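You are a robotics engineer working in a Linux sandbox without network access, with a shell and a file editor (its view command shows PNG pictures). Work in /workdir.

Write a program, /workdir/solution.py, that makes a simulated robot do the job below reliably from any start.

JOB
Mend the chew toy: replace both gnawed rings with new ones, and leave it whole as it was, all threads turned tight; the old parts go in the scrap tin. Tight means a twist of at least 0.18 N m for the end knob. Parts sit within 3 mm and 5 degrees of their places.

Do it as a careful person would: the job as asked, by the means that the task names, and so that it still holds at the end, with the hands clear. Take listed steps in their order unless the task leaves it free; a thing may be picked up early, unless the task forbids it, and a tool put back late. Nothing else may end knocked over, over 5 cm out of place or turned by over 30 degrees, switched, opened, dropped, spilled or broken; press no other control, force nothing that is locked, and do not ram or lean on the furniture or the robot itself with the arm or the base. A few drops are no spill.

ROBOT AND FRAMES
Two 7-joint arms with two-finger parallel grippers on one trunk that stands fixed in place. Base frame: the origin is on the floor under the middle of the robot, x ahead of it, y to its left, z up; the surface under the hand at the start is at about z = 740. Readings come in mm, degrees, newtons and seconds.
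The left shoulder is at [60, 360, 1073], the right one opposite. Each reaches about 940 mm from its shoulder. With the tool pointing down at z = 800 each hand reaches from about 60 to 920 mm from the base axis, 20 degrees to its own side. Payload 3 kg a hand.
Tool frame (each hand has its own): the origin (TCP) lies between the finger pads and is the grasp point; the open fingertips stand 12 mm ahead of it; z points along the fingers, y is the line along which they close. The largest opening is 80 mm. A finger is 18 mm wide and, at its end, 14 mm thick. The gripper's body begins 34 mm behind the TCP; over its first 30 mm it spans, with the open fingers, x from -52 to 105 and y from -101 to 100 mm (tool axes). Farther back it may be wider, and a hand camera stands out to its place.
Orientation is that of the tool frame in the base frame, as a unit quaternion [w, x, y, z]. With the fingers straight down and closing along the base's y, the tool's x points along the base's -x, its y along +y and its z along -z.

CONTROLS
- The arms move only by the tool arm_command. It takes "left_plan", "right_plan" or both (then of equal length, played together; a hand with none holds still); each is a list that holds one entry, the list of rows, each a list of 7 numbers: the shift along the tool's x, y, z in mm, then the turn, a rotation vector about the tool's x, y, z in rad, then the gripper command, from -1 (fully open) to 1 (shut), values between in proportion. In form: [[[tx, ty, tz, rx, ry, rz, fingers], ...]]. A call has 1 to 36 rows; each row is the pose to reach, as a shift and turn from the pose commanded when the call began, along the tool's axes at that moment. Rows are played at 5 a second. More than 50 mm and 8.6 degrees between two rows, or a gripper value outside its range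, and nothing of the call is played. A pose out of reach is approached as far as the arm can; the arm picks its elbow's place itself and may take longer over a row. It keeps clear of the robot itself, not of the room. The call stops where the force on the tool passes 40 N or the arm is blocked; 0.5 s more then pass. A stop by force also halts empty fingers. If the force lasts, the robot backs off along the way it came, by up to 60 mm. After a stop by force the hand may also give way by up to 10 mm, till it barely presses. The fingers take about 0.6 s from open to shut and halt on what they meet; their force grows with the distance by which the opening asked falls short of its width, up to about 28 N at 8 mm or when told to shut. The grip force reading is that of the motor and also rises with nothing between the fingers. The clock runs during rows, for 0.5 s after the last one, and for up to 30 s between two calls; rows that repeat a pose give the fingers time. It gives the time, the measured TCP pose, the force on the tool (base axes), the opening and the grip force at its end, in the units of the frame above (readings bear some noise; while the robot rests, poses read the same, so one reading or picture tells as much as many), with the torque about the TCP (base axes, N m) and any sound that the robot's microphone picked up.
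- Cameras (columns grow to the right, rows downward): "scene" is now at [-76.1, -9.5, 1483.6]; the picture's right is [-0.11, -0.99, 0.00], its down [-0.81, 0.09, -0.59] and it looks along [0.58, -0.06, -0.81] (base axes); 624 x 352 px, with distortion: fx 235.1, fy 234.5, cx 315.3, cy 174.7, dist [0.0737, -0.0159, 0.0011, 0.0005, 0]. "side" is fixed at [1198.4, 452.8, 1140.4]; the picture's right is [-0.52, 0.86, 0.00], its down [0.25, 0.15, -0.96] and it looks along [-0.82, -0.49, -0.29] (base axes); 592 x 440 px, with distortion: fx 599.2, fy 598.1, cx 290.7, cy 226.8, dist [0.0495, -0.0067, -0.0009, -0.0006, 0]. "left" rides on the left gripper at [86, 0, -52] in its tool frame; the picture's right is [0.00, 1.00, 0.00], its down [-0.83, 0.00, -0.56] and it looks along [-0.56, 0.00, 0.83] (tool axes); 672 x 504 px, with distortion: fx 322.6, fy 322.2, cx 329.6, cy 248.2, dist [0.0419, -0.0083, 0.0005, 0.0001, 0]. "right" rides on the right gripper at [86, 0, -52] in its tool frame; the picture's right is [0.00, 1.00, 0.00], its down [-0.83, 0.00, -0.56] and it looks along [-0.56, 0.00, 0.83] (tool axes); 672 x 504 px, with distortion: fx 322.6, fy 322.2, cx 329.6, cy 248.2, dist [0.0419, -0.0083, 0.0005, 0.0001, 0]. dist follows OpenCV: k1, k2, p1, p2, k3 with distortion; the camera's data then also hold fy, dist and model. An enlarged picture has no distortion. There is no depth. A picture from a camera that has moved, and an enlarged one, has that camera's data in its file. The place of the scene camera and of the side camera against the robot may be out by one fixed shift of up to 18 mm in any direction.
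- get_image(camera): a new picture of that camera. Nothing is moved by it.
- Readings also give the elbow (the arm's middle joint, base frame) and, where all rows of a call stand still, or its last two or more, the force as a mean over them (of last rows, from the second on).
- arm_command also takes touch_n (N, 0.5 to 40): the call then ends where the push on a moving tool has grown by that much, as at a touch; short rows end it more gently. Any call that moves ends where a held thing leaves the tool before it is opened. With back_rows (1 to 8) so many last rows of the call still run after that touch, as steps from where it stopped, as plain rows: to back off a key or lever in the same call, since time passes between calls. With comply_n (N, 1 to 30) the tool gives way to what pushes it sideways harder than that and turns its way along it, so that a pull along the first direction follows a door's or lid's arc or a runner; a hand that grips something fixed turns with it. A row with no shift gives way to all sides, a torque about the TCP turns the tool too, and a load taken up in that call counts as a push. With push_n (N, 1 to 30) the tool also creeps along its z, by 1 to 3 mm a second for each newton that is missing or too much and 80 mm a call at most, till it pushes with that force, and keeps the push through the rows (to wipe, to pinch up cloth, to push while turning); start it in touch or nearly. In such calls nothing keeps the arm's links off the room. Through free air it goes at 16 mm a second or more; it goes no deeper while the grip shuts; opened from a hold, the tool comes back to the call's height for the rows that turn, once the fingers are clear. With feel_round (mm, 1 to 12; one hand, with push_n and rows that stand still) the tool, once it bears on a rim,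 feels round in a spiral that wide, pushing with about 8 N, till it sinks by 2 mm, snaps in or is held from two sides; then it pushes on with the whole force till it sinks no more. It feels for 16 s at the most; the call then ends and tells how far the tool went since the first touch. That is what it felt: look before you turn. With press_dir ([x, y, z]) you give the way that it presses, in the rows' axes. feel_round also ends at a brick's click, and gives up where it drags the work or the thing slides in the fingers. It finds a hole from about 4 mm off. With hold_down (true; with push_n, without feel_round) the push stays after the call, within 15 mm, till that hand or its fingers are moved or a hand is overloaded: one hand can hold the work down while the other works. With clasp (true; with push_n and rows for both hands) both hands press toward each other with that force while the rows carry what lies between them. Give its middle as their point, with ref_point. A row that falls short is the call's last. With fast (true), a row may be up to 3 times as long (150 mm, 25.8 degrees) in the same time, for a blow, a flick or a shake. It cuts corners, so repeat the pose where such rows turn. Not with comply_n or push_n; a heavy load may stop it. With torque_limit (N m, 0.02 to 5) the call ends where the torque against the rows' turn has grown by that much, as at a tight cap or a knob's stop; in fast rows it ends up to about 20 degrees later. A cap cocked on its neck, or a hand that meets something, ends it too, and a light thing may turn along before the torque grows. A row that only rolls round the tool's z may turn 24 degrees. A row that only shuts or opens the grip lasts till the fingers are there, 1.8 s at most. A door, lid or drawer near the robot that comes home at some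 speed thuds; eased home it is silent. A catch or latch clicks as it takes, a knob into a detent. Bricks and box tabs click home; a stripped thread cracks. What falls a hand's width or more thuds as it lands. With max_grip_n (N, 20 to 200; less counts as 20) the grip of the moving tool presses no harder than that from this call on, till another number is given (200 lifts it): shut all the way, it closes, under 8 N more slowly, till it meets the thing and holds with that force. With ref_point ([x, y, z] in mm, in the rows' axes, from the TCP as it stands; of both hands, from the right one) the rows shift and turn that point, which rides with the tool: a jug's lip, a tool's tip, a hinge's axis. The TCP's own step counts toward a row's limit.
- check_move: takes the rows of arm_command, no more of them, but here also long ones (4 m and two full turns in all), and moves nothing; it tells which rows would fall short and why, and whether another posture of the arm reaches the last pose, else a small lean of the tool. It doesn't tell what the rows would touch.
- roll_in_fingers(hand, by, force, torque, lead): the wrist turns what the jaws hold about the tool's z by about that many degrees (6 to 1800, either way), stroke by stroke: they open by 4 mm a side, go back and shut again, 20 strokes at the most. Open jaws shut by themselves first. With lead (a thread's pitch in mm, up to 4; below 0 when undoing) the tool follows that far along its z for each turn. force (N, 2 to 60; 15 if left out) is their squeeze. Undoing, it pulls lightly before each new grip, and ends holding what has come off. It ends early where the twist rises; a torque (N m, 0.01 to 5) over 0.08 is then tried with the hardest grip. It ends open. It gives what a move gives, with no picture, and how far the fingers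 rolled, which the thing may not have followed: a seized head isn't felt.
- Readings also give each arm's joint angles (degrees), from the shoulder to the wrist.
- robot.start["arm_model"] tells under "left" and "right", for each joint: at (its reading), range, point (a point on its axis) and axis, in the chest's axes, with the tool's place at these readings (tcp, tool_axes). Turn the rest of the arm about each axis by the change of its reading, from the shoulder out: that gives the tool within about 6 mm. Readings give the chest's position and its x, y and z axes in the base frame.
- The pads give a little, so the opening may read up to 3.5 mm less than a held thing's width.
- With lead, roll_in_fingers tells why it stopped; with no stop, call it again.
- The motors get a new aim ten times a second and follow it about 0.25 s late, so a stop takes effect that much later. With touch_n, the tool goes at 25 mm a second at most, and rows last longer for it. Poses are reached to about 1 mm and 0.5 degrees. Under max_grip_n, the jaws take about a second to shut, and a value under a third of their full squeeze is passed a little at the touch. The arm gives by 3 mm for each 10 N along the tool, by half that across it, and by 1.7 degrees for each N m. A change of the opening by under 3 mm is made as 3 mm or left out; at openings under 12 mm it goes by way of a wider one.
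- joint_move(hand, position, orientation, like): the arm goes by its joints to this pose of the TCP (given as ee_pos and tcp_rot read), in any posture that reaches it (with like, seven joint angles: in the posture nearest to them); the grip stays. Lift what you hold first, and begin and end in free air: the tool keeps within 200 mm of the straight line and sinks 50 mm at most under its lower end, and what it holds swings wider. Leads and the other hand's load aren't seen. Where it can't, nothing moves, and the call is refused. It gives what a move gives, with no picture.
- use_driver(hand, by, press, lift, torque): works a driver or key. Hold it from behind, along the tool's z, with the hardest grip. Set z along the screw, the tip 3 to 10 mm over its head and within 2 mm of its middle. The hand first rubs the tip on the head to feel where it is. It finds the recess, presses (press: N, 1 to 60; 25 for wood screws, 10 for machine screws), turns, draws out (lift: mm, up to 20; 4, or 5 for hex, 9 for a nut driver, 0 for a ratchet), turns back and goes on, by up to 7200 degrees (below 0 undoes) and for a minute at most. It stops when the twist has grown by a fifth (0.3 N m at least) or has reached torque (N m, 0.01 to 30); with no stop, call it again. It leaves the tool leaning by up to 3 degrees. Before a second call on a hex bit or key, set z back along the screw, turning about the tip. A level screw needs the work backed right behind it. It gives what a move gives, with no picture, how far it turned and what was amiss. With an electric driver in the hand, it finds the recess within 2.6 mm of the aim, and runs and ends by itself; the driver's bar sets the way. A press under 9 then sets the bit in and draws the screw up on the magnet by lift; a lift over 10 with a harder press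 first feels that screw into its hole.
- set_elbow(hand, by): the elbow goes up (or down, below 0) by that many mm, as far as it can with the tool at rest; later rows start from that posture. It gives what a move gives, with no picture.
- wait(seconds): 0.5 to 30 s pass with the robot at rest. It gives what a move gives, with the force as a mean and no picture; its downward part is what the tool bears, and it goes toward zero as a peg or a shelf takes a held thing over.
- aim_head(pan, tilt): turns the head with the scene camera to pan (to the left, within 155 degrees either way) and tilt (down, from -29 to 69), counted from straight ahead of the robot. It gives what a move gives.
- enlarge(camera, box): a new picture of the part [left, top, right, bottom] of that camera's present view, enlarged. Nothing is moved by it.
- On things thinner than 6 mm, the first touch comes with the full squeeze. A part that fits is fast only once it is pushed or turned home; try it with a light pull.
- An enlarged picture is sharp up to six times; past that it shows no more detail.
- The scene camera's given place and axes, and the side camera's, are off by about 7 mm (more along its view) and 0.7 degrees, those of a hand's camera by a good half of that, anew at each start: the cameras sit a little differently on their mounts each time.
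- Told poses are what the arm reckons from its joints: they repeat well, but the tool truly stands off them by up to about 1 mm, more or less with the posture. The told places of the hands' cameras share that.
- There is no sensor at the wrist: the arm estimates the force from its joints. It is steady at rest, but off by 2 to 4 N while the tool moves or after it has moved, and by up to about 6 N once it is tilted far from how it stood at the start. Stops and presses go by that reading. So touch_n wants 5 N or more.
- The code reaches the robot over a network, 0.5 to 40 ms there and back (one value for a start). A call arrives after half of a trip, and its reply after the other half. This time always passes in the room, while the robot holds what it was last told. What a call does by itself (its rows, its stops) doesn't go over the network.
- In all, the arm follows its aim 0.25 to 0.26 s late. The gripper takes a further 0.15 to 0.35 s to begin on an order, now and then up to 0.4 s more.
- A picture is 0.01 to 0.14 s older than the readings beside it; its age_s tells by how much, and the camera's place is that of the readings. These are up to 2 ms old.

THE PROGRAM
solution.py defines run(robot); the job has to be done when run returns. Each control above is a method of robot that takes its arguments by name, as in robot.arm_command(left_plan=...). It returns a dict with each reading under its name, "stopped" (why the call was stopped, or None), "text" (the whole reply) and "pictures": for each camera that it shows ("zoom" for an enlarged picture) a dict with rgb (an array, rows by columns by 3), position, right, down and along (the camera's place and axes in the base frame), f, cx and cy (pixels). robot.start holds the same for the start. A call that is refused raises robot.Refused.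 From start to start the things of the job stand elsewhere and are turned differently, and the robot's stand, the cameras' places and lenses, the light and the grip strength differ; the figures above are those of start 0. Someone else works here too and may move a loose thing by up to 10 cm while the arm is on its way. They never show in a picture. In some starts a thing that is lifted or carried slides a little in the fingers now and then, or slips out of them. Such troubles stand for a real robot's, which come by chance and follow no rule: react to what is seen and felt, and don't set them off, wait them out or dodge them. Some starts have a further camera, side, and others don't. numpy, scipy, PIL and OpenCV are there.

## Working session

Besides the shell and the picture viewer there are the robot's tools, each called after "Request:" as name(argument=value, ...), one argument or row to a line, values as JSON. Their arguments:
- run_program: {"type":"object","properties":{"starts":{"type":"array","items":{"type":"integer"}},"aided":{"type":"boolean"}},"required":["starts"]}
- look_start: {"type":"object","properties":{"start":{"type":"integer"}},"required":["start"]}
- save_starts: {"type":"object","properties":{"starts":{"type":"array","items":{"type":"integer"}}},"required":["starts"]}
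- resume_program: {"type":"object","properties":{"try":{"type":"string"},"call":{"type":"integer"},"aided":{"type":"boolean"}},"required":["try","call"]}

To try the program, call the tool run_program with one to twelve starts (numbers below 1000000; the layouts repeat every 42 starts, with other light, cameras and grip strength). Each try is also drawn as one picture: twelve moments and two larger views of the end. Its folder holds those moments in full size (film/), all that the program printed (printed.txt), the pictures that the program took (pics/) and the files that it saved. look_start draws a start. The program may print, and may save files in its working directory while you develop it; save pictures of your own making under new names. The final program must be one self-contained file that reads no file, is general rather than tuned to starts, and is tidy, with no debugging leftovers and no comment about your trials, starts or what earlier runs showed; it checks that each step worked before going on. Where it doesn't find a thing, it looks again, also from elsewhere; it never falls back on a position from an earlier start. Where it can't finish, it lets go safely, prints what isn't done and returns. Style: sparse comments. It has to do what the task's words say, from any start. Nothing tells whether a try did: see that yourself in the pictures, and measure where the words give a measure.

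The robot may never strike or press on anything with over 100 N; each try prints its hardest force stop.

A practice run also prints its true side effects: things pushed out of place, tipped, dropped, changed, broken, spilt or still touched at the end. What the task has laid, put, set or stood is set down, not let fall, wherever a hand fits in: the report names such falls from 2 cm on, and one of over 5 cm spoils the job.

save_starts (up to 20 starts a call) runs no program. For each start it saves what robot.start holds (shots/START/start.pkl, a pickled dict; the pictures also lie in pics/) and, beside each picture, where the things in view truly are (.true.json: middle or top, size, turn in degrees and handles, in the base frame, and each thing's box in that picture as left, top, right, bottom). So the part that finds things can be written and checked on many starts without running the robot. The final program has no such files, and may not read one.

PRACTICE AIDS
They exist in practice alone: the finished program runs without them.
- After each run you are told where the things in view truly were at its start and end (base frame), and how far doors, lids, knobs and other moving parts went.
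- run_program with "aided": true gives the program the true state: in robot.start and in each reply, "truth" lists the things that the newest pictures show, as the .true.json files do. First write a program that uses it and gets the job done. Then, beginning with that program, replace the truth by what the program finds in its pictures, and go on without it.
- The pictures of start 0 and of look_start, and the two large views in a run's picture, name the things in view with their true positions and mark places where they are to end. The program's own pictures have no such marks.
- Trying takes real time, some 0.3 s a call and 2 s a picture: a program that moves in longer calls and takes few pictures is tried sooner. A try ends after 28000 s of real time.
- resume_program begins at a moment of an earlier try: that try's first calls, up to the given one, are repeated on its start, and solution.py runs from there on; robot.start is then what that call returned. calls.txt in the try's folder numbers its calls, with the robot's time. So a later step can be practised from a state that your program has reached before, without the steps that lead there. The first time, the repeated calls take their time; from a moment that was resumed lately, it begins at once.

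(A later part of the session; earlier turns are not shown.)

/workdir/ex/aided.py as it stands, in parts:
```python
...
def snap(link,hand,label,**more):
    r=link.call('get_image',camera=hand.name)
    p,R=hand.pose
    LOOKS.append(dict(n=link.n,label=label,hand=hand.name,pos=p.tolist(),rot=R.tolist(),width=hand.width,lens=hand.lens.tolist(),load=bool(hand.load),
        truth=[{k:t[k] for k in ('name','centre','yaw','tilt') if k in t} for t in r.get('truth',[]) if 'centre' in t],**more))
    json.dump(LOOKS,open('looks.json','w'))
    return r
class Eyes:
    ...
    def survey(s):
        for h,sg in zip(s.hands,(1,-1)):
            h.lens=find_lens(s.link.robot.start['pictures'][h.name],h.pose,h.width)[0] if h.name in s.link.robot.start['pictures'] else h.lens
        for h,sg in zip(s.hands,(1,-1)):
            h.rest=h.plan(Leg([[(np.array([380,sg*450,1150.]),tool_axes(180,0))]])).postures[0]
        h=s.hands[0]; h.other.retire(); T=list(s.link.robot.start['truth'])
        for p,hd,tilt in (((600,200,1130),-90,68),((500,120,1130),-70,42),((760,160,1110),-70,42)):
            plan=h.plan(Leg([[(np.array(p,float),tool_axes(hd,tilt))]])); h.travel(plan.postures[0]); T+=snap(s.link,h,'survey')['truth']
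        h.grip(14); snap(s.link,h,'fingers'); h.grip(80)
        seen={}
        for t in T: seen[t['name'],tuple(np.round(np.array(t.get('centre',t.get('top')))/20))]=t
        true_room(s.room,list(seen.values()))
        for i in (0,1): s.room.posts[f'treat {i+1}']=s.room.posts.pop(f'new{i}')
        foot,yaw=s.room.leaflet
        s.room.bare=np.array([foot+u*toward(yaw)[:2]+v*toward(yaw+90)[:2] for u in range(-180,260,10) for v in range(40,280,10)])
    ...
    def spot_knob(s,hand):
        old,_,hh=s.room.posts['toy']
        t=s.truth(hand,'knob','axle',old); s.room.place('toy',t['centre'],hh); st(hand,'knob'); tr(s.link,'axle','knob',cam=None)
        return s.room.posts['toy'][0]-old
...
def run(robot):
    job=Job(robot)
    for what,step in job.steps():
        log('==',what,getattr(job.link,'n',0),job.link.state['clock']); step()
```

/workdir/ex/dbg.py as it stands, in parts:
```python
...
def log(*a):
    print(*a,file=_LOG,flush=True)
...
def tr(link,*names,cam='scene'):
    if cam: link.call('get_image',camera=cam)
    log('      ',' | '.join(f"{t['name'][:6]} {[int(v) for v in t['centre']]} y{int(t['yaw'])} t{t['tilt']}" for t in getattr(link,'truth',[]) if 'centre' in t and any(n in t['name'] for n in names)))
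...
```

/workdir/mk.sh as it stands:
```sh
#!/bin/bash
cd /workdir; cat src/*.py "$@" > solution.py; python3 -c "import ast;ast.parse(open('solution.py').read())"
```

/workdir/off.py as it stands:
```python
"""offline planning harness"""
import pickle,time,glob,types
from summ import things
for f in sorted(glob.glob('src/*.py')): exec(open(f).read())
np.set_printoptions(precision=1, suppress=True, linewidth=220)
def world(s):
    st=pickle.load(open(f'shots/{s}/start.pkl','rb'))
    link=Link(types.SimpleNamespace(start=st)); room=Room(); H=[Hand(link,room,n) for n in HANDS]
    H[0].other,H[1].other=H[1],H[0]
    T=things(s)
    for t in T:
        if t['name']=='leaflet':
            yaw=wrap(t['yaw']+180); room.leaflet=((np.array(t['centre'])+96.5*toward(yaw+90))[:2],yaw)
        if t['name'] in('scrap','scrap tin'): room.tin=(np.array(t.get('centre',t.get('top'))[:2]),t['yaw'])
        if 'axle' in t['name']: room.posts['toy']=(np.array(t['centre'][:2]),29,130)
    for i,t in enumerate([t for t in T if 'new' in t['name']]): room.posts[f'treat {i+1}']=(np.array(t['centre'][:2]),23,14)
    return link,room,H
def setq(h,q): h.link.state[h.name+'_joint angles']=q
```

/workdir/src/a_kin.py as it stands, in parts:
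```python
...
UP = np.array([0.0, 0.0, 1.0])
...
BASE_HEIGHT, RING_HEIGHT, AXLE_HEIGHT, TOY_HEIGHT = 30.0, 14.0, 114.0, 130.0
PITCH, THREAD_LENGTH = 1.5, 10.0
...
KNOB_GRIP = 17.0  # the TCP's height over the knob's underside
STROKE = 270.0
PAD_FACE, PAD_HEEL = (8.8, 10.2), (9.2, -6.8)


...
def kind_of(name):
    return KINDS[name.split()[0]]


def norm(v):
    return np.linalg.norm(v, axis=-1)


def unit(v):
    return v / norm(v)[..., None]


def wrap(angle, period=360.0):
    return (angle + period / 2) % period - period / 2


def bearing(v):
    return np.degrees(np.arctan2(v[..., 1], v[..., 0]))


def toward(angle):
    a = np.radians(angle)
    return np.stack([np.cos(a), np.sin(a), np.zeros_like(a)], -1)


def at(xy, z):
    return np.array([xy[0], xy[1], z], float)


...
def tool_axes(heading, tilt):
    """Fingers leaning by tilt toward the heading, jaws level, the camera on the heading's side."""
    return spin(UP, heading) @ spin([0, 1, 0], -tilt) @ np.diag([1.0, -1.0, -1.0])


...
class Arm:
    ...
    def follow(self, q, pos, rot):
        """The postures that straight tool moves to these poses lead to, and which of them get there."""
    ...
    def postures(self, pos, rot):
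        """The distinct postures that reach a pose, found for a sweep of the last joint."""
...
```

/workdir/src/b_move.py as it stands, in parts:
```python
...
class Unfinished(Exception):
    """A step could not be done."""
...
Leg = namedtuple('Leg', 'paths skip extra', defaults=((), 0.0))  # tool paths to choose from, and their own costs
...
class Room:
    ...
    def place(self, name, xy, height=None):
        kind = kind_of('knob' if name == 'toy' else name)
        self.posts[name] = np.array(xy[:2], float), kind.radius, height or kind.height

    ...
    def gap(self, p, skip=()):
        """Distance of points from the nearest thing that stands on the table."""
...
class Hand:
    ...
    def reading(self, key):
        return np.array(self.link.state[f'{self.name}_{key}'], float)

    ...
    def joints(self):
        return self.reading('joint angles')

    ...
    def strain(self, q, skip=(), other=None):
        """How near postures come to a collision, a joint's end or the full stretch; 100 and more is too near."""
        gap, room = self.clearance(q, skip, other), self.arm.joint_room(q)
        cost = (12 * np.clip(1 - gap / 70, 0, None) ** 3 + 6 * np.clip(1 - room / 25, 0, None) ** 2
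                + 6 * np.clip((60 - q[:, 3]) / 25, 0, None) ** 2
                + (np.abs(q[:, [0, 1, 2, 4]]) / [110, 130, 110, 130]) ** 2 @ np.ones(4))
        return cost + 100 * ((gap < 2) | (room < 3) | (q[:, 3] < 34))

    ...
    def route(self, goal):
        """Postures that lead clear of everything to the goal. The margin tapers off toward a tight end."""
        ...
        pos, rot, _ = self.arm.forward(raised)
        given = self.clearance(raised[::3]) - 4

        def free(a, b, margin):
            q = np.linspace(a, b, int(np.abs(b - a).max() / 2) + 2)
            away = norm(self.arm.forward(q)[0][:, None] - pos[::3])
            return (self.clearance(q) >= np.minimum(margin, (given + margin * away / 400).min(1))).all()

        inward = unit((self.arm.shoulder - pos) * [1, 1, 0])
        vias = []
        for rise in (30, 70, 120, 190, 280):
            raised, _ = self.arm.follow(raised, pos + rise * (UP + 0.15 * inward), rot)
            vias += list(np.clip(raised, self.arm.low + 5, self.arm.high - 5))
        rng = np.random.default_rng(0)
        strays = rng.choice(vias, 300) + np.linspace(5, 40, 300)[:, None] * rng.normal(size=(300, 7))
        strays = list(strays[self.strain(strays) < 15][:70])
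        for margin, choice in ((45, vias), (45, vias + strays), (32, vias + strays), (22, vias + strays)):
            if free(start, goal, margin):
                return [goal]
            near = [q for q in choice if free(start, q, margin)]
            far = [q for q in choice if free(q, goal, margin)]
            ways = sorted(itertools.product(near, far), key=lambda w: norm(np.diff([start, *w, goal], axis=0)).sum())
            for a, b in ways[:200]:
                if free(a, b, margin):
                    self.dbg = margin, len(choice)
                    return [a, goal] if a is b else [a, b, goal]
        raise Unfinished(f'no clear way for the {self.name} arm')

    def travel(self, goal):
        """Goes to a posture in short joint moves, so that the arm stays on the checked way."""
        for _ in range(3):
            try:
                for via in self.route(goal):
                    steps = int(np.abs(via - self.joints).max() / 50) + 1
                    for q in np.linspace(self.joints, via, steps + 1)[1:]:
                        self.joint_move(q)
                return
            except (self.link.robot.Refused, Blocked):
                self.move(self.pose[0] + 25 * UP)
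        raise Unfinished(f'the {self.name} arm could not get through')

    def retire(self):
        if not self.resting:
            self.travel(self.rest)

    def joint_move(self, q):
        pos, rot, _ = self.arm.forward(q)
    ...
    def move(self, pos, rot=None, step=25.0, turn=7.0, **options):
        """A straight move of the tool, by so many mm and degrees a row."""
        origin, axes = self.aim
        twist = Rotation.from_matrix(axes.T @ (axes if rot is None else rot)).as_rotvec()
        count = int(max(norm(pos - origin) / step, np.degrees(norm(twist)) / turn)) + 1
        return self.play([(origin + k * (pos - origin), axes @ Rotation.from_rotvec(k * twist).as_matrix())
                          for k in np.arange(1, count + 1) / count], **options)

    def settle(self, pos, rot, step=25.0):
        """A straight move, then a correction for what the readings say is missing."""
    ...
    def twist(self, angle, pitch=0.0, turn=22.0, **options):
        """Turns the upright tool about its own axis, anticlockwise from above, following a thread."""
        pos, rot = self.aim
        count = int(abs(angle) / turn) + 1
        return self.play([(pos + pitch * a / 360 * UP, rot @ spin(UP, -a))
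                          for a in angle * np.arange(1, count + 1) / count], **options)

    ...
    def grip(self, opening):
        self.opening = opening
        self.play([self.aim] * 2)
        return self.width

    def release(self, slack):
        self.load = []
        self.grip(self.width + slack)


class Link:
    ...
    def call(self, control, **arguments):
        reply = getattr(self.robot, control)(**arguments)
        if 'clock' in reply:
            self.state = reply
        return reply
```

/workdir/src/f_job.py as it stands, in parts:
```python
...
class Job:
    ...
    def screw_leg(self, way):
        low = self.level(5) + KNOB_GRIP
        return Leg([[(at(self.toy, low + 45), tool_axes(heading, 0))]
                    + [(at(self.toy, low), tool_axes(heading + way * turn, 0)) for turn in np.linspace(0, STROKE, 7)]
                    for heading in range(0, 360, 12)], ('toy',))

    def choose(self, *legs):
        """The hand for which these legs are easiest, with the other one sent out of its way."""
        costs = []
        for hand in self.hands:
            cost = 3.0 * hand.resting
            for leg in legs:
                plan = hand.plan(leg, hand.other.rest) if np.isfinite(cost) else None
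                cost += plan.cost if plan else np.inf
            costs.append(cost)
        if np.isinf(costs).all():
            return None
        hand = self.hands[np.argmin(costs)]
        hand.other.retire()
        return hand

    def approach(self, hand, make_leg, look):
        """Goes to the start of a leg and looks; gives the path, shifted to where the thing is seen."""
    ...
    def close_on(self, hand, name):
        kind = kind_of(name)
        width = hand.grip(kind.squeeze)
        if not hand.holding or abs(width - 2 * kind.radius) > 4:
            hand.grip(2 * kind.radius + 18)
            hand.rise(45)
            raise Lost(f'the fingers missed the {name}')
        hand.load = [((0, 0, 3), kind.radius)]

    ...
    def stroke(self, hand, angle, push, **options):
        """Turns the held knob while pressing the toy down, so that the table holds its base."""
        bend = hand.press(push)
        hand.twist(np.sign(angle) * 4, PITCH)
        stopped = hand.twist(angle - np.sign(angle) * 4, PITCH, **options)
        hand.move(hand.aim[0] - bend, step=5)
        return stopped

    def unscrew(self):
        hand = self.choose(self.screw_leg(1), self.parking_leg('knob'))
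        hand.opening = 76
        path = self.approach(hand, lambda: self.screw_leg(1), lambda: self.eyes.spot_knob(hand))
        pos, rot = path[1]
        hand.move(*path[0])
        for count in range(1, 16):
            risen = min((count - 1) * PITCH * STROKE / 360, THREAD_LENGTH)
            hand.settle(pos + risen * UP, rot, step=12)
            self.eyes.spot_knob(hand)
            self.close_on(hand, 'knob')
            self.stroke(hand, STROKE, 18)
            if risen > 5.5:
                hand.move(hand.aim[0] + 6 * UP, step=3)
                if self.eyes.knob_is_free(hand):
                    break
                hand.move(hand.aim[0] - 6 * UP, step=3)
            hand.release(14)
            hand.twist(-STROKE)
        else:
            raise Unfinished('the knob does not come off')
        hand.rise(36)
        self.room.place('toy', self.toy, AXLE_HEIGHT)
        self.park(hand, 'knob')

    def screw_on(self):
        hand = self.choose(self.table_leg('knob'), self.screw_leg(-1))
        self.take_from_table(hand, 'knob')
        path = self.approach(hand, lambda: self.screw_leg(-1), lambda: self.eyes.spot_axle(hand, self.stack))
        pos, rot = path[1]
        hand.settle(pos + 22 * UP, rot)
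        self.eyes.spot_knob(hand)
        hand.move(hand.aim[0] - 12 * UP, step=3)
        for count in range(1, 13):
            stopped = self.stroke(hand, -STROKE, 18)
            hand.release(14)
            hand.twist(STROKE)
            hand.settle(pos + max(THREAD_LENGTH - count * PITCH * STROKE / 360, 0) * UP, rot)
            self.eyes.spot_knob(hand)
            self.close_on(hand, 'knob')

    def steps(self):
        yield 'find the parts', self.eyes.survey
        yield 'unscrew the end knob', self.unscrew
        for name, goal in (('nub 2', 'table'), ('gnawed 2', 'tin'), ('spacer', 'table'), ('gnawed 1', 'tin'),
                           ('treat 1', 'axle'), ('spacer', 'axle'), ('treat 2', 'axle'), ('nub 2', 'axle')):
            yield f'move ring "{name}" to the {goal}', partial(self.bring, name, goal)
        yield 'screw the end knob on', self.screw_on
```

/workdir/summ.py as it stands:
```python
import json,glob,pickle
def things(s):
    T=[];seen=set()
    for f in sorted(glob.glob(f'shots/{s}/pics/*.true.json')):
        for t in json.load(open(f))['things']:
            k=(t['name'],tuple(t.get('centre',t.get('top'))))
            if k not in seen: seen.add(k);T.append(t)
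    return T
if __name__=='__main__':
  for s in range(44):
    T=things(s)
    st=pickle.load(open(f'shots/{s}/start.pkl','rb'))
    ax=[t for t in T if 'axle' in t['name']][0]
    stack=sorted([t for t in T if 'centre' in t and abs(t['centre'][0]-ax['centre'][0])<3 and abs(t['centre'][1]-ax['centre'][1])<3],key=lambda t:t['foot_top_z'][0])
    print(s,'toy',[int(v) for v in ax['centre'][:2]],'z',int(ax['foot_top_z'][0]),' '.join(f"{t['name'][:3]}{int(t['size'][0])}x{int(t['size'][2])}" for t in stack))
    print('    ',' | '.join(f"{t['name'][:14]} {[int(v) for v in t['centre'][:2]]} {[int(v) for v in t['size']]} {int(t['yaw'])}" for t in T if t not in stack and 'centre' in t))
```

```bash
cd /workdir && python3 - <<'E'
s=open('src/b_move.py').read()
a=s.index("        inward = unit((self.arm.shoulder - pos)"); b=s.index("    def travel(self, goal):")
s=s[:a]+'''        inward = unit((self.arm.shoulder - pos) * [1, 1, 0])
        vias = [raised.mean(0)]
        for rise in (30, 70, 120, 190, 280):
            raised, _ = self.arm.follow(raised, pos + rise * (UP + 0.15 * inward), rot)
            vias += list(raised[[0, 3, 1, 2]])
        for margin in (45, 32, 22):
            way = self.join(start, goal, vias, partial(free, margin=margin))
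            if way:
                self.dbg = margin
                return way
        raise Unfinished(f'no clear way for the {self.name} arm')

    def join(self, start, goal, vias, free):
        """Grows ways from both ends, by the given postures and then by random ones, till they meet."""
        rng = np.random.default_rng(0)
        trees = [[[start]], [[goal]]]
        for count in range(400):
            tree = trees[count % 2]
            via = vias[count] if count < len(vias) else tree[rng.integers(len(tree))][-1] + rng.normal(0, 14, 7)
            via = np.clip(via, self.arm.low + 5, self.arm.high - 5)
            if self.strain(via[None])[0] > 25:
                continue
            met = []
            for tree in trees:
                for way in [tree[0]] + sorted(tree[1:], key=lambda way: norm(way[-1] - via))[:2]:
                    if free(way[-1], via):
                        tree.append(way + [via])
                        met.append(way)
                        break
            if len(met) == 2:
                rest, way = met[0][1:] + [via] + met[1][::-1], [start]
                while rest:
                    skip = next((k for k in range(len(rest) - 1, 0, -1) if free(way[-1], rest[k])), 0)
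                    way, rest = way + [rest[skip]], rest[skip + 1:]
                return way[1:]
        return None

'''+s[b:]
open('src/b_move.py','w').write(s)

s=open('src/f_job.py').read()
a=s.index("        for count in range(1, 13):"); b=s.index("    def steps(self):")
s=s[:a]+'''        for count in range(1, 10):
            angle = STROKE if count < 9 else 190
            self.stroke(hand, -angle, 18)
            hand.release(14)
            hand.twist(angle if count < 9 else angle - STROKE / 2)
            hand.settle(pos + max(THREAD_LENGTH - count * PITCH * STROKE / 360, 0) * UP, hand.aim[1])
            self.eyes.spot_knob(hand)
            self.close_on(hand, 'knob')
        if not self.tighten(hand):
            raise Unfinished('the knob is not tight')
        hand.release(18)
        hand.rise(45)
        self.eyes.spot_knob(hand)
        hand.retire()

    def meeting(self, hand):
        """Where the hand is to hold the toy by its knob, and how the other hand gets at the base there."""
        pos, rot = hand.aim
        inward = unit((hand.other.arm.shoulder - pos) * [1, 1, 0])
        best = None
        for shift, lift in itertools.product((0, 70, 140, 210), (52, 70, 100)):
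            extra = shift / 15 + lift / 4
            if best and best[0].cost < extra:
                continue
            site = pos + shift * inward + lift * UP
            held, reached = hand.arm.follow(hand.joints[None], site[None], rot[None])
            base = site - (TOY_HEIGHT - kind_of('knob').height + KNOB_GRIP - BASE_HEIGHT / 2) * UP
            if not reached[0] or hand.strain(held, ('toy',))[0] > 20 or self.room.gap(base, ('toy',)) < 45:
                continue
            paths = [[(base - back * toward(heading) + up * UP, tool_axes(heading, 88))
                      for back, up in ((170, 35), (100, 10), (50, 0), (3, 0))] for heading in range(0, 360, 10)]
            plan = hand.other.plan(Leg(paths, ('toy', 'hands'), extra), held[0])
            if plan and (best is None or plan.cost < best[0].cost):
                best = plan, site
        if best is None:
            raise Unfinished('the second hand cannot get at the toy')
        return best

    def tighten(self, hand):
        """Lifts the toy by its knob into the other hand, twists, and stands it back; tells if it came tight."""
        helper, home = hand.other, hand.aim
        helper.opening = 80
        plan, site = self.meeting(hand)
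        helper.travel(plan.postures[0])
        hand.move(at(home[0], site[2]), step=10)
        hand.move(site, step=15)
        hand.twist(wrap(bearing(plan.path[0][1][:, 2]) + 20 - bearing(home[1][:, 0]), 180))
        for pose in plan.path[1:-1]:
            helper.move(*pose)
        helper.settle(*plan.path[-1], step=10)
        tight = False
        if abs(helper.grip(0) - 2 * kind_of('knob').radius) < 3.5:
            idle = hand.reading('ft_torque')[2]
            for _ in range(50):
                hand.twist(-0.9, PITCH)
                tight = hand.reading('ft_torque')[2] - max(idle, 0) > TIGHT
                if tight:
                    break
        helper.grip(80)
        for pose in plan.path[-2::-1]:
            helper.move(*pose)
        hand.move(at(home[0], site[2]), home[1], step=15)
        hand.move(home[0] + 8 * UP, step=10)
        hand.move(home[0] - UP, step=3)
        hand.release(18)
        helper.retire()
        return tight

'''+s[b:]
s=s.replace("""        hand.release(18)
        hand.rise(45)
        self.eyes.spot_knob(hand)""","""        hand.rise(45)
        self.eyes.spot_knob(hand)""")
open('src/f_job.py','w').write(s)
s=open('src/a_kin.py').read()
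s=s.replace("STROKE = 270.0\n","STROKE = 270.0\nTIGHT = 0.45  # N m as read; the reading may be off by 0.1\n")
open('src/a_kin.py','w').write(s)
E
cat > t.py <<'E'
exec(open('off.py').read())
import sys
class Eyes:
    def __init__(s,*a): pass
for s in range(int(sys.argv[1]),42,2):
    link,room,H=world(s); job=Job(link.robot); job.room=room; job.hands=H
    room.posts={'toy':room.posts['toy']}
    if room.tin is None: room.tin=(room.leaflet[0]-190*toward(room.leaflet[1])[:2]+190*toward(room.leaflet[1]+90)[:2],room.leaflet[1])
    out=[];t=time.time()
    for h,sg in zip(H,(1,-1)): h.rest=h.plan(Leg([[(np.array([380,sg*450,1150.]),tool_axes(180,0))]])).postures[0]
    for A in H:
        for h in H: setq(h,h.rest)
        p=A.plan(job.screw_leg(-1))
        if not p: continue
        setq(A,p.postures[4]); A.aim=p.path[4]
        try:
            pl,site=job.meeting(A); r=A.other.route(pl.postures[0]); out.append(f'{A.name} {site-A.aim[0]} c{pl.cost-13:.0f} n{len(r)} m{A.other.dbg}')
        except Unfinished as e: out.append(f'{A.name} {e}')
    print(s,' | '.join(out),round(time.time()-t),flush=True)
E
export OMP_NUM_THREADS=1; (timeout 560 python3 t.py 0 > v/o0.txt 2>&1 &  timeout 560 python3 t.py 1 > v/o1.txt 2>&1; wait); cat v/o0.txt v/o1.txt
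```

```text
0 left [ 0.  0. 52.] c6 n2 m45 | right [ 0.  0. 52.] c6 n1 m45 2
2 left [ 0.  0. 52.] c7 n2 m45 | right [ 0.  0. 52.] c6 n1 m45 2
4 left [ 0.  0. 52.] c6 n4 m32 | right [ 0.  0. 52.] c6 n1 m45 7
6 left [ 0.  0. 52.] c9 n3 m45 2
8 left no clear way for the right arm | right [ 0.  0. 52.] c6 n1 m45 12
10 left [ 0.  0. 52.] c6 n4 m45 | right [ 0.  0. 52.] c6 n1 m45 4
12 left [ 0.  0. 52.] c6 n3 m22 | right [ 0.  0. 52.] c6 n1 m45 8
14 left [ 0.  0. 52.] c9 n2 m32 | right [ 0.  0. 52.] c6 n1 m45 7
16 left [ 0.  0. 52.] c10 n2 m45 | right [ 0.  0. 52.] c6 n1 m45 2
18 left no clear way for the right arm | right [ 0.  0. 52.] c6 n1 m45 12
20 right [ 0.  0. 52.] c6 n1 m45 1
22 left no clear way for the right arm | right [ 0.  0. 52.] c6 n1 m45 10
24 left [ 0.  0. 52.] c6 n4 m45 | right [ 0.  0. 52.] c6 n1 m45 3
26 left [ 0.  0. 52.] c7 n4 m32 | right [ 0.  0. 52.] c5 n1 m45 6
28 left [ 0.  0. 52.] c6 n4 m22 | right [ 0.  0. 52.] c5 n1 m45 10
30 left no clear way for the right arm | right [ 0.  0. 52.] c5 n1 m45 12
32 left [ 0.  0. 52.] c6 n3 m45 | right [ 0.  0. 52.] c5 n1 m45 3
34 left [ 0.  0. 52.] c6 n3 m32 | right [ 0.  0. 52.] c6 n1 m45 8
36 left [ 0.  0. 52.] c8 n3 m32 | right [ 0.  0. 52.] c6 n1 m45 5
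38 left no clear way for the right arm | right [ 0.  0. 52.] c6 n1 m45 11
40 left no clear way for the right arm | right [ 0.  0. 52.] c6 n1 m45 8
1 left [ 0.  0. 52.] c6 n3 m45 | right [ 0.  0. 52.] c6 n1 m45 3
3 left [ 0.  0. 52.] c6 n2 m45 | right [ 0.  0. 52.] c5 n1 m45 3
5 left no clear way for the right arm | right [ 0.  0. 52.] c5 n1 m45 11
7 left [-53.6 -45.1  70. ] c14 n3 m45 2
9 left no clear way for the right arm | right [ 0.  0. 52.] c6 n1 m45 12
11 right [ 0.  0. 52.] c6 n1 m45 1
13 left [ 0.  0. 52.] c6 n3 m45 2
15 left [ 0.  0. 52.] c6 n2 m45 | right [ 0.  0. 52.] c5 n1 m45 4
17 left [ 0.  0. 52.] c6 n2 m45 | right [ 0.  0. 52.] c6 n1 m45 3
19 left [ 0.  0. 70.] c12 n1 m45 1
21 left [ 0.  0. 52.] c8 n2 m45 | right [ 0.  0. 52.] c6 n1 m45 2
23 left [ 0.  0. 52.] c8 n2 m22 | right [ 0.  0. 52.] c6 n1 m45 11
25 left [ 0.  0. 52.] c6 n4 m45 | right [ 0.  0. 52.] c6 n1 m45 3
27 left [ 0.  0. 70.] c11 n3 m45 | right [ 0.  0. 52.] c5 n1 m45 4
29 left [ 0.  0. 52.] c10 n4 m32 | right [ 0.  0. 52.] c5 n1 m45 7
31 left [ 0.  0. 52.] c6 n3 m45 | right [ 0.  0. 52.] c6 n1 m45 3
33 left [ 0.  0. 52.] c6 n2 m45 | right [ 0.  0. 52.] c6 n1 m45 4
35 left [ 0.  0. 52.] c6 n3 m32 | right [ 0.  0. 52.] c6 n1 m45 6
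37 left no clear way for the right arm | right [ 0.  0. 52.] c5 n1 m45 12
39 left [ 0.  0. 52.] c10 n4 m45 | right [ 0.  0. 52.] c5 n1 m45 3
41 right [ 0.  0. 52.] c11 n1 m45 1
```

```bash
cd /workdir && python3 - <<'E'
s=open('src/f_job.py').read()
a=s.index("        for count in range(1, 10):"); b=s.index("    def meeting(self, hand):")
s=s[:a]+'''        for count in range(1, 10):
            angle = STROKE if count < 9 else 190
            self.stroke(hand, -angle, 18)
            hand.release(14)
            hand.twist(angle)
            hand.settle(pos + max(THREAD_LENGTH - count * PITCH * STROKE / 360, 0) * UP, rot)
            if count > 6:
                self.eyes.spot_knob(hand)
            if count < 9:
                self.close_on(hand, 'knob')
        self.room.place('toy', self.toy, TOY_HEIGHT)
        hand.rise(45)

    def make_tight(self):
        hand = next((hand for hand in self.hands[::-1] if hand.plan(self.screw_leg(-1), hand.other.rest)), None)
        hand.other.retire()
        hand.opening = 76
        path = self.approach(hand, lambda: self.screw_leg(-1), lambda: self.eyes.spot_knob(hand))
        hand.move(*path[0])
        hand.twist(-STROKE / 2)
        self.eyes.spot_knob(hand)
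        hand.settle(*path[4], step=12)
        self.close_on(hand, 'knob')
        if not self.tighten(hand):
            raise Unfinished('the knob is not tight')
        hand.rise(45)
        self.eyes.spot_knob(hand)
        hand.retire()

'''+s[b:]
s=s.replace("""        yield 'screw the end knob on', self.screw_on
""","""        yield 'screw the end knob on', self.screw_on
        yield 'tighten the end knob', self.make_tight
""")
s=s.replace("""        for hand in self.hands:
            cost = 3.0 * hand.resting
""","""        for rank, hand in enumerate(self.hands):
            cost = 2.0 * hand.resting + 3.0 * rank
""")
s=s.replace("""            self.eyes.spot_knob(hand)
            self.close_on(hand, 'knob')
            self.stroke(hand, STROKE, 18)""","""            if count in (1, 2, 5, 9):
                self.eyes.spot_knob(hand)
            self.close_on(hand, 'knob')
            self.stroke(hand, STROKE, 18)""")
s=s.replace("if risen > 5.5:","if risen > 7.5:")
open('src/f_job.py','w').write(s)
s=open('ex/aided.py').read()
s=s.replace("""        h.grip(14); snap(s.link,h,'fingers'); h.grip(80)""","""        h.grip(14); snap(s.link,h,'fingers'); h.grip(80); s.last=None""")
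s=s.replace("""        log('==',what,getattr(job.link,'n',0),job.link.state['clock']); step()""","""        log('==',what,getattr(job.link,'n',0),job.link.state['clock'])
        try: step()
        except Unfinished as e:
            print('FAILED',what,e); job.link.call('wait',seconds=3); tr(job.link,'ring','knob','axle')
            for h in job.hands:
                if not h.resting: snap(job.link,h,'fail')
            return""")
open('ex/aided.py','w').write(s)
E
./mk.sh ex/dbg.py ex/aided.py
```

```text
(no output)
```

Request:
run_program(
  starts=[1,3,4,5,6,7],
  aided=true,
)

```text
start 1: the program ran to its end; ended at 620 s after 487 calls; force stops 0; side effects: none; picture: runs/024_start1/film.png
truly, at the start (base frame, mm): chew toy axle middle [657.0, 1.0, 797.0], turned 154.0 degrees; nub ring middle [657.0, 1.0, 777.0], turned 154.0 degrees; new treat ring middle [468.0, 21.0, 747.0], turned 82.0 degrees; spacer ring middle [657.0, 1.0, 805.0], turned 154.0 degrees; new treat ring middle [734.0, -103.0, 747.0], turned -156.0 degrees; nub ring middle [657.0, 1.0, 833.0], turned 154.0 degrees; end knob middle [657.0, 1.0, 855.0], turned 154.0 degrees; gnawed ring middle [657.0, 1.0, 791.0], turned 154.0 degrees; gnawed ring middle [657.0, 1.0, 819.0], turned 154.0 degrees; scrap top [565.0, -129.0, 744.0], turned 110.0 degrees; leaflet middle [486.0, -345.0, 873.0], turned 178.0 degrees; scrap tin middle [565.0, -129.0, 751.0], turned 110.0 degrees
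truly, at the end (base frame, mm): chew toy axle middle [657.0, -1.0, 797.0], turned 99.0 degrees; nub ring middle [657.0, -1.0, 777.0], turned 99.0 degrees; new treat ring middle [657.0, 0.0, 791.0], turned 57.0 degrees; spacer ring middle [657.0, -1.0, 805.0], turned 140.0 degrees; new treat ring middle [657.0, 0.0, 819.0], turned 148.0 degrees; nub ring middle [657.0, 0.0, 833.0], turned 149.0 degrees; end knob middle [657.0, -1.0, 855.0], turned -55.0 degrees; gnawed ring middle [592.0, -119.0, 751.0], turned -77.0 degrees; gnawed ring middle [538.0, -139.0, 751.0], turned 98.0 degrees; scrap top [565.0, -129.0, 744.0], turned 110.0 degrees; leaflet middle [486.0, -345.0, 873.0], turned 178.0 degrees

start 3: the program ran to its end; ended at 537 s after 428 calls; force stops 0; side effects: none; picture: runs/024_start3/film.png
truly, at the start (base frame, mm): chew toy axle middle [580.0, 87.0, 797.0], turned -143.0 degrees; nub ring middle [580.0, 87.0, 777.0], turned -143.0 degrees; new treat ring middle [544.0, -23.0, 747.0], turned 146.0 degrees; spacer ring middle [580.0, 87.0, 805.0], turned -143.0 degrees; new treat ring middle [768.0, -120.0, 747.0], turned 65.0 degrees; nub ring middle [580.0, 87.0, 833.0], turned -143.0 degrees; end knob middle [580.0, 87.0, 855.0], turned -143.0 degrees; gnawed ring middle [580.0, 87.0, 791.0], turned -143.0 degrees; gnawed ring middle [580.0, 87.0, 819.0], turned -143.0 degrees; scrap top [373.0, -25.0, 744.0], turned -171.0 degrees; leaflet middle [575.0, -307.0, 873.0], turned -172.0 degrees; scrap tin middle [373.0, -25.0, 751.0], turned -171.0 degrees
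truly, at the end (base frame, mm): chew toy axle middle [580.0, 90.0, 797.0], turned 169.0 degrees; nub ring middle [581.0, 90.0, 777.0], turned 169.0 degrees; new treat ring middle [580.0, 90.0, 791.0], turned 111.0 degrees; spacer ring middle [580.0, 89.0, 805.0], turned 179.0 degrees; new treat ring middle [581.0, 90.0, 819.0], turned 61.0 degrees; nub ring middle [581.0, 89.0, 833.0], turned 29.0 degrees; end knob middle [580.0, 90.0, 855.0], turned 15.0 degrees; gnawed ring middle [369.0, 4.0, 751.0], turned -112.0 degrees; gnawed ring middle [378.0, -53.0, 751.0], turned -123.0 degrees; scrap top [373.0, -25.0, 744.0], turned -171.0 degrees; leaflet middle [575.0, -307.0, 873.0], turned -172.0 degrees

start 4: the program ran to its end; ended at 181 s after 143 calls; force stops 1, the hardest at 48 N; side effects: ct end is still touched; picture: runs/024_start4/film.png
truly, at the start (base frame, mm): chew toy axle middle [549.0, -120.0, 797.0], turned -124.0 degrees; nub ring middle [549.0, -120.0, 777.0], turned -124.0 degrees; new treat ring middle [661.0, -172.0, 747.0], turned 7.0 degrees; spacer ring middle [549.0, -120.0, 805.0], turned -124.0 degrees; new treat ring middle [723.0, -37.0, 747.0], turned -137.0 degrees; nub ring middle [549.0, -120.0, 833.0], turned -124.0 degrees; end knob middle [549.0, -120.0, 855.0], turned -124.0 degrees; gnawed ring middle [549.0, -120.0, 791.0], turned -124.0 degrees; gnawed ring middle [549.0, -120.0, 819.0], turned -124.0 degrees; scrap top [321.0, -79.0, 744.0], turned 179.0 degrees; leaflet middle [483.0, -402.0, 873.0], turned -175.0 degrees; scrap tin middle [321.0, -79.0, 751.0], turned 179.0 degrees
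truly, at the end (base frame, mm): chew toy axle middle [551.0, -120.0, 797.0], turned -110.0 degrees; nub ring middle [551.0, -119.0, 777.0], turned -110.0 degrees; new treat ring middle [661.0, -172.0, 747.0], turned 7.0 degrees; spacer ring middle [551.0, -119.0, 805.0], turned -110.0 degrees; new treat ring middle [723.0, -37.0, 747.0], turned -137.0 degrees; nub ring middle [551.0, -119.0, 833.0], turned -110.0 degrees; end knob middle [553.0, -107.0, 864.0], turned 143.0 degrees; gnawed ring middle [551.0, -119.0, 791.0], turned -110.0 degrees; gnawed ring middle [551.0, -119.0, 819.0], turned -110.0 degrees; scrap top [321.0, -79.0, 744.0], turned 179.0 degrees; scrap tin middle [321.0, -79.0, 751.0], turned 179.0 degrees; leaflet middle [483.0, -402.0, 873.0], turned -175.0 degrees
FAILED move ring "nub 2" to the table the fingers met something over the nub 2

start 5: the program ran to its end; ended at 288 s after 229 calls; force stops 0; side effects: none; picture: runs/024_start5/film.png
truly, at the start (base frame, mm): chew toy axle middle [544.0, 116.0, 797.0], turned -170.0 degrees; nub ring middle [544.0, 116.0, 777.0], turned -170.0 degrees; new treat ring middle [717.0, 61.0, 747.0], turned -61.0 degrees; spacer ring middle [544.0, 116.0, 805.0], turned -170.0 degrees; new treat ring middle [873.0, 77.0, 747.0], turned 33.0 degrees; nub ring middle [544.0, 116.0, 833.0], turned -170.0 degrees; end knob middle [544.0, 116.0, 855.0], turned -170.0 degrees; gnawed ring middle [544.0, 116.0, 791.0], turned -170.0 degrees; gnawed ring middle [544.0, 116.0, 819.0], turned -170.0 degrees; scrap top [316.0, 66.0, 744.0], turned -177.0 degrees; leaflet middle [477.0, -162.0, 873.0], turned 177.0 degrees; scrap tin middle [316.0, 66.0, 751.0], turned -177.0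 degrees
truly, at the end (base frame, mm): chew toy axle middle [545.0, 116.0, 797.0], turned -147.0 degrees; nub ring middle [545.0, 115.0, 777.0], turned -147.0 degrees; new treat ring middle [717.0, 61.0, 747.0], turned -61.0 degrees; spacer ring middle [596.0, 198.0, 747.0], turned -147.0 degrees; new treat ring middle [873.0, 77.0, 747.0], turned 33.0 degrees; nub ring middle [455.0, 186.0, 747.0], turned -105.0 degrees; end knob middle [685.0, 166.0, 755.0], turned 96.0 degrees; gnawed ring middle [314.0, 96.0, 751.0], turned 77.0 degrees; gnawed ring middle [318.0, 37.0, 751.0], turned -173.0 degrees; scrap top [316.0, 66.0, 744.0], turned -177.0 degrees; leaflet middle [477.0, -162.0, 873.0], turned 177.0 degrees; folded teal t-shirt middle [856.0, -297.0, 771.0], turned 4.0 degrees; folded teal t-shirt middle [853.0, -299.0, 750.0], turned 1.0 degrees; scrap tin middle [316.0, 66.0, 751.0], turned -177.0 degrees
FAILED move ring "treat 1" to the axle it left the fingers

start 6: the program ran to its end; ended at 373 s after 302 calls; force stops 0; side effects: ct high is still touched; picture: runs/024_start6/film.png
truly, at the start (base frame, mm): chew toy axle middle [743.0, 90.0, 797.0], turned -109.0 degrees; nub ring middle [743.0, 90.0, 777.0], turned -109.0 degrees; new treat ring middle [615.0, -5.0, 747.0], turned 54.0 degrees; spacer ring middle [743.0, 90.0, 805.0], turned -109.0 degrees; new treat ring middle [801.0, 197.0, 747.0], turned -25.0 degrees; nub ring middle [743.0, 90.0, 833.0], turned -109.0 degrees; end knob middle [743.0, 90.0, 855.0], turned -109.0 degrees; gnawed ring middle [743.0, 90.0, 791.0], turned -109.0 degrees; gnawed ring middle [743.0, 90.0, 819.0], turned -109.0 degrees; scrap top [457.0, 73.0, 744.0], turned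 179.0 degrees; leaflet middle [620.0, -239.0, 873.0], turned -178.0 degrees; scrap tin middle [457.0, 73.0, 751.0], turned 179.0 degrees
truly, at the end (base frame, mm): chew toy axle middle [744.0, 90.0, 797.0], turned -98.0 degrees; nub ring middle [744.0, 91.0, 777.0], turned -99.0 degrees; new treat ring middle [744.0, 89.0, 791.0], turned 64.0 degrees; spacer ring middle [744.0, 90.0, 805.0], turned -79.0 degrees; new treat ring middle [744.0, 90.0, 819.0], turned -35.0 degrees; nub ring middle [744.0, 89.0, 833.0], turned 52.0 degrees; end knob middle [627.0, 107.0, 755.0], turned 109.0 degrees; gnawed ring middle [458.0, 103.0, 751.0], turned -68.0 degrees; gnawed ring middle [457.0, 45.0, 751.0], turned -75.0 degrees; scrap top [457.0, 73.0, 744.0], turned 179.0 degrees; scrap tin middle [457.0, 73.0, 751.0], turned 179.0 degrees; leaflet middle [620.0, -239.0, 873.0], turned -178.0 degrees
FAILED move ring "nub 2" to the axle the nub 2 does not go down the axle

start 7: the program ran to its end; ended at 584 s after 469 calls; force stops 0; side effects: none; picture: runs/024_start7/film.png
truly, at the start (base frame, mm): chew toy axle middle [775.0, 242.0, 797.0], turned 174.0 degrees; nub ring middle [775.0, 242.0, 777.0], turned 174.0 degrees; new treat ring middle [641.0, 69.0, 747.0], turned 99.0 degrees; spacer ring middle [775.0, 242.0, 805.0], turned 174.0 degrees; new treat ring middle [672.0, 167.0, 747.0], turned 35.0 degrees; nub ring middle [775.0, 242.0, 833.0], turned 174.0 degrees; end knob middle [775.0, 242.0, 855.0], turned 174.0 degrees; gnawed ring middle [775.0, 242.0, 791.0], turned 174.0 degrees; gnawed ring middle [775.0, 242.0, 819.0], turned 174.0 degrees; scrap top [503.0, 110.0, 744.0], turned -26.0 degrees; leaflet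 middle [515.0, -158.0, 873.0], turned 177.0 degrees; scrap tin middle [503.0, 110.0, 751.0], turned -26.0 degrees
truly, at the end (base frame, mm): chew toy axle middle [769.0, 235.0, 797.0], turned 106.0 degrees; nub ring middle [769.0, 236.0, 777.0], turned 106.0 degrees; new treat ring middle [769.0, 236.0, 791.0], turned 72.0 degrees; spacer ring middle [769.0, 236.0, 805.0], turned 106.0 degrees; new treat ring middle [769.0, 236.0, 819.0], turned -43.0 degrees; nub ring middle [769.0, 236.0, 833.0], turned 136.0 degrees; end knob middle [769.0, 235.0, 855.0], turned -130.0 degrees; gnawed ring middle [516.0, 136.0, 751.0], turned 149.0 degrees; gnawed ring middle [491.0, 83.0, 751.0], turned 110.0 degrees; scrap top [503.0, 110.0, 744.0], turned -26.0 degrees
```

```bash
cd /workdir; for s in 4 5 6; do echo "--- $s"; cut -c1-330 runs/024_start$s/log.txt | tail -14 | grep -v "^       nub r"; done; for s in 1 3 7; do echo "--- $s"; grep -h " # \|REFUSED" runs/024_start$s/log.txt | grep -v "^knob" | cut -c1-250; sed -n '/== tighten/,$p' runs/024_start$s/log.txt | cut -c1-150; done
```

```text
--- 4
      twist 105 4.0 T [0.16, -0.36, -0.14] F [-3.6  0.8 16.9] p [ 549.6 -120.5  864.8] aim [ 548.6 -119.5  856. ] 
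      twist 106 266.0 T [0.14, -0.26, -0.4] F [-2.3 -0.3 14.6] p [ 550.3 -120.1  865.7] aim [ 548.6 -119.5  857.1] 
       chew t [549, -120, 802] y-112 t0 | end kn [549, -120, 870] y-123 t0
knob # 114 t 146.7 p [ 548.8 -120.1  866.2] aim [ 549. -120.  866.] F [-0.7 -0.7  0.7] w 70.9 gf 0.0 j [  14.1   45.    36.7   93.1  -32.    53.2 -153.5]
       chew t [549, -120, 797] y-112 t0 | end kn [549, -120, 865] y-123 t0
      grip 115 left 0.0 56.9 23.5
      twist 120 4.0 T [0.15, -0.22, -0.07] F [-3.   0.8 18.2] p [ 549.2 -120.4  866.2] aim [ 548.5 -118.3  855.7] 
      twist 121 266.0 T [0.21, -0.11, -0.1] F [-1.9 -0.4 12.1] p [ 550.  -119.8  864.1] aim [ 548.5 -118.3  856.8] 
       chew t [550, -120, 797] y-109 t0 | end kn [549, -119, 874] y147 t0
== move ring "nub 2" to the table 132 167.7
axle 137 [550.0, -120.0, 797.0] -109.0
   # 139 arm_command | stopped in row 4 (left hand): the force on the tool passed its limit at 48 N (the readings are from after the stop); the commanded pose is now the measured one | []
       chew t [551, -120, 797] y-110 t0 | nub ri [551, -119, 777] y-110 t0 | new tr [661, -172, 747] y7 t0 | spacer [551, -119, 805] y-110 t0 | new tr [723, -37, 747] y-137 t0 | nub ri [551, -119, 833] y-110 t0 | end kn [553, -107, 864] y143 t29 | gnawed [551, -119, 791] y-110 t0 | gnawed [551, -119, 819] y-110 t0
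--- 5
== move ring "gnawed 1" to the tin 197 249.2
   # 199 posture off by 3 [  1.2  14.8   7.3 129.   59.3  57.   44.9] [-1.4, 14.8, 10.0, 129.2, 58.8, 56.4, 45.2]
axle 201 [545.0, 116.0, 797.0] -148.0
      grip 206 left 42.0 43.3 4.9
axle 209 [545.0, 116.0, 797.0] -147.0
       gnawed [314, 96, 751] y77 t0 | gnawed [318, 37, 751] y-173 t0 | scrap  [316, 66, 751] y-177 t0
== move ring "treat 1" to the axle 218 273.8
spot 222 treat 1 [717.  61.] [717.0, 61.0, 747.0] 0
      grip 225 left 42.0 42.4 5.4
   # 226 arm_command | stopped in row 3 (left hand): the held thing left the tool; the commanded pose is now the measured one | []
       chew t [545, 116, 797] y-147 t0 | nub ri [545, 115, 777] y-147 t0 | new tr [717, 61, 747] y-61 t0 | spacer [596, 198, 747] y-147 t0 | new tr [873, 77, 747] y33 t0 | nub ri [455, 186, 747] y-105 t0 | end kn [685, 166, 755] y96 t0 | gnawed [314, 96, 751] y77 t0 | gnawed [318, 37, 751] y-173 t0
--- 6
held treat 2 [ 0.1 -0.8  1.1] 0
held treat 2 [ 0.2 -0.2  1.2] 0
axle 279 [744.0, 90.0, 797.0] -98.0
== move ring "nub 2" to the axle 279 345.7
spot 286 nub 2 [772.3 -17. ] [773.0, -17.0, 747.0] 0
      grip 289 left 49.0 51.2 11.6
axle 293 [744.0, 90.0, 797.0] -98.0
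held nub 2 [0.4 0.9 0.8] 0
held nub 2 [-0.1  0.  -0.3] 0
   # 299 arm_command | stopped in row 8 (left hand): the force on the tool changed by as much as was asked; the commanded pose now lies on the row's line, as far along as the tool got | []
       chew t [744, 90, 797] y-98 t0 | nub ri [744, 91, 777] y-99 t0 | new tr [744, 89, 791] y64 t0 | spacer [744, 90, 805] y-79 t0 | new tr [744, 90, 819] y-35 t0 | nub ri [744, 89, 833] y52 t0 | end kn [627, 107, 755] y109 t0 | gnawed [458, 103, 751] y-68 t0 | gnawed [457, 45, 751] y-75 t0
--- 1
   # 2 posture off by 3 [  8.8   5.9  -0.8 109.8  34.8  75.6  38.6] [6.2, 5.9, 2.0, 109.7, 34.3, 75.6, 38.8]
   # 3 posture off by 5 [  4.8   2.5  -6.8 119.8  70.5  80.2  59. ] [0.1, 2.6, -2.0, 119.6, 70.2, 80.2, 59.2]
   # 318 posture off by 4 [ 16.3  -7.6   2.2 135.7 -10.8  52.4  -8.8] [12.7, -7.5, 5.7, 135.6, -10.4, 52.5, -9.1]
   # 462 posture off by 3 [ -7.9   3.8   1.9 123.2  36.3  79.2  11. ] [-4.9, 3.9, -1.2, 123.1, 36.4, 79.4, 10.7]
   # 482 posture off by 4 [ -8.    3.9   2.1 123.2  35.9  79.1  11.2] [-12.3, 3.7, 6.4, 123.3, 35.6, 78.9, 11.2]
== tighten the end knob 448 561.9
knob # 454 t 573.7 p [656.1  -0.5 902.4] aim [657.  -0. 902.] F [ 3.2 -1.2 -1.5] w 67.2 gf 0.0 j [   2.6   42.5   35.5   90.1  -28.1   56.6 -157.1]
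       chew t [657, 0, 797] y99 t0 | end kn [657, 0, 855] y-54 t0
knob # 457 t 576.8 p [656.7  -1.1 902.1] aim [657.   0. 902.] F [ 1.7  1.5 -1.9] w 76.2 gf 0.0 j [ 20.8  37.1  12.4  91.   -9.2  53.  -32.3]
       chew t [657, 0, 797] y99 t0 | end kn [657, 0, 855] y-54 t0
      grip 461 right 0.0 56.3 43.2
   # 462 posture off by 3 [ -7.9   3.8   1.9 123.2  36.3  79.2  11. ] [-4.9, 3.9, -1.2, 123.1, 36.4, 79.4, 10.7]
      grip 471 left 0 55.8 42.8
      twist 472 -0.9 T [-0.33, 0.33, 0.01] F [ 2.9  0.5 -3. ] p [656.7   0.2 908.7] aim [656.9  -0.1 908.5] 
      twist 473 -0.9 T [-0.2, 0.43, 0.6] F [ 1.5  0.1 -0.1] p [656.8   0.4 908.9] aim [656.9  -0.1 908.5] 
   # 482 posture off by 4 [ -8.    3.9   2.1 123.2  35.9  79.1  11.2] [-12.3, 3.7, 6.4, 123.3, 35.6, 78.9, 11.2]
knob # 485 t 616.2 p [656.9   0.1 900.9] aim [656.9  -0.1 900.5] F [ 1.4 -0.7  0.2] w 74.3 gf 0.1 j [ 20.4  37.4  12.8  90.9  -9.6  52.9 -32.3]
       chew t [657, -1, 797] y99 t0 | end kn [657, -1, 855] y-55 t0
--- 3
   # 4 posture off by 5 [  5.6   2.5  -7.6 119.9  70.5  80.2  59. ] [0.4, 2.6, -2.4, 119.7, 70.3, 80.2, 58.8]
   # 285 posture off by 3 [ 34.8  15.9  -7.5 119.6   2.9  44.6  61.6] [32.0, 15.9, -4.6, 119.5, 1.6, 44.7, 62.4]
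   # 286 posture off by 3 [ 34.5  19.6  -7.1 119.3   3.6  41.3  61.1] [31.7, 19.5, -4.3, 119.2, 2.1, 41.4, 62.0]
   # 403 posture off by 3 [-12.4   3.6   0.7 123.2  30.3  85.4   9.6] [-9.9, 3.8, -1.9, 123.0, 30.4, 85.6, 9.4]
   # 423 posture off by 3 [-12.7   3.7   1.2 123.2  30.   85.1   9.8] [-15.9, 3.7, 4.5, 123.2, 29.7, 84.9, 9.9]
== tighten the end knob 388 482.0
knob # 395 t 493.7 p [580.6  89.5 901.3] aim [581.  90. 902.] F [ 0.9 -0.4 -0.1] w 80.0 gf 0.1 j [  11.4   41.1   35.8   92.8  -28.1   55.2 -159.1]
       chew t [581, 90, 797] y169 t0 | end kn [581, 90, 855] y15 t0
knob # 398 t 497.6 p [581.3  89.8 902.1] aim [581.  90. 902.] F [ 1.2 -1.5  0.2] w 76.0 gf 0.1 j [ 29.8  35.7  13.   93.6  -9.6  51.6 -34.2]
       chew t [581, 90, 797] y169 t0 | end kn [581, 90, 855] y15 t0
      grip 402 right 0.0 57.0 35.6
   # 403 posture off by 3 [-12.4   3.6   0.7 123.2  30.3  85.4   9.6] [-9.9, 3.8, -1.9, 123.0, 30.4, 85.6, 9.4]
      grip 412 left 0 56.0 34.9
      twist 413 -0.9 T [0.07, 0.11, 0.33] F [ 2.2 -0.6 -3.3] p [580.7  89.8 908. ] aim [580.9  89.9 908.5] 
      twist 414 -0.9 T [0.1, -0.02, 0.65] F [ 0.9 -1.1 -4.8] p [580.6  89.6 908.2] aim [580.9  89.9 908.5] 
   # 423 posture off by 3 [-12.7   3.7   1.2 123.2  30.   85.1   9.8] [-15.9, 3.7, 4.5, 123.2, 29.7, 84.9, 9.9]
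knob # 426 t 532.6 p [580.5  90.3 900.1] aim [580.9  89.9 900.5] F [ 3.7 -1.   0.1] w 75.0 gf 0.1 j [ 29.1  36.   13.8  93.5 -10.   51.6 -34.6]
       chew t [580, 90, 797] y169 t0 | end kn [580, 90, 855] y15 t0
--- 7
   # 468 posture off by 5 [ -3.9   0.    3.9 114.   -9.   66.8 -28.4] [-8.5, -0.3, 8.5, 114.4, -9.0, 66.3, -28.3]
== tighten the end knob 427 527.0
knob # 429 t 529.1 p [770.6 235.4 902.1] aim [770. 235. 902.] F [-0.9  0.2 -0.3] w 69.9 gf 0.1 j [15.6 41.2 -7.2 83.3  5.4 55.7 79.3]
       chew t [770, 235, 797] y107 t0 | end kn [770, 235, 855] y-130 t0
knob # 432 t 532.0 p [770.2 235.2 902.2] aim [770. 235. 902.] F [0.2 0.2 1. ] w 75.9 gf 0.1 j [ -2.6  42.2  16.3  83.1 -13.   56.6 -46.3]
       chew t [770, 235, 797] y107 t0 | end kn [770, 235, 855] y-130 t0
      grip 435 left 0.0 57.0 39.3
      grip 449 right 0 55.5 38.6
      twist 450 -0.9 T [0.04, -0.2, 0.17] F [-1.1  2.8 -2.9] p [716.1 191.1 926.3] aim [716.  190.2 926.7] 
      twist 451 -0.9 T [0.26, -0.12, 0.39] F [-2.2  3.  -2.6] p [715.9 190.8 926.4] aim [716.  190.2 926.7] 
      twist 452 -0.9 T [0.22, -0.21, 0.69] F [-2.2  2.  -3.1] p [716.  190.8 926.5] aim [716.  190.2 926.7] 
knob # 467 t 579.8 p [769.5 235.9 900.5] aim [769.7 235.2 900.7] F [-0.8  0.4  0.4] w 75.0 gf 0.1 j [ -2.1  42.1  15.6  83.3 -12.5  56.4 -46.4]
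       chew t [769, 235, 797] y106 t0 | end kn [769, 235, 855] y-130 t0
   # 468 posture off by 5 [ -3.9   0.    3.9 114.   -9.   66.8 -28.4] [-8.5, -0.3, 8.5, 114.4, -9.0, 66.3, -28.3]
```

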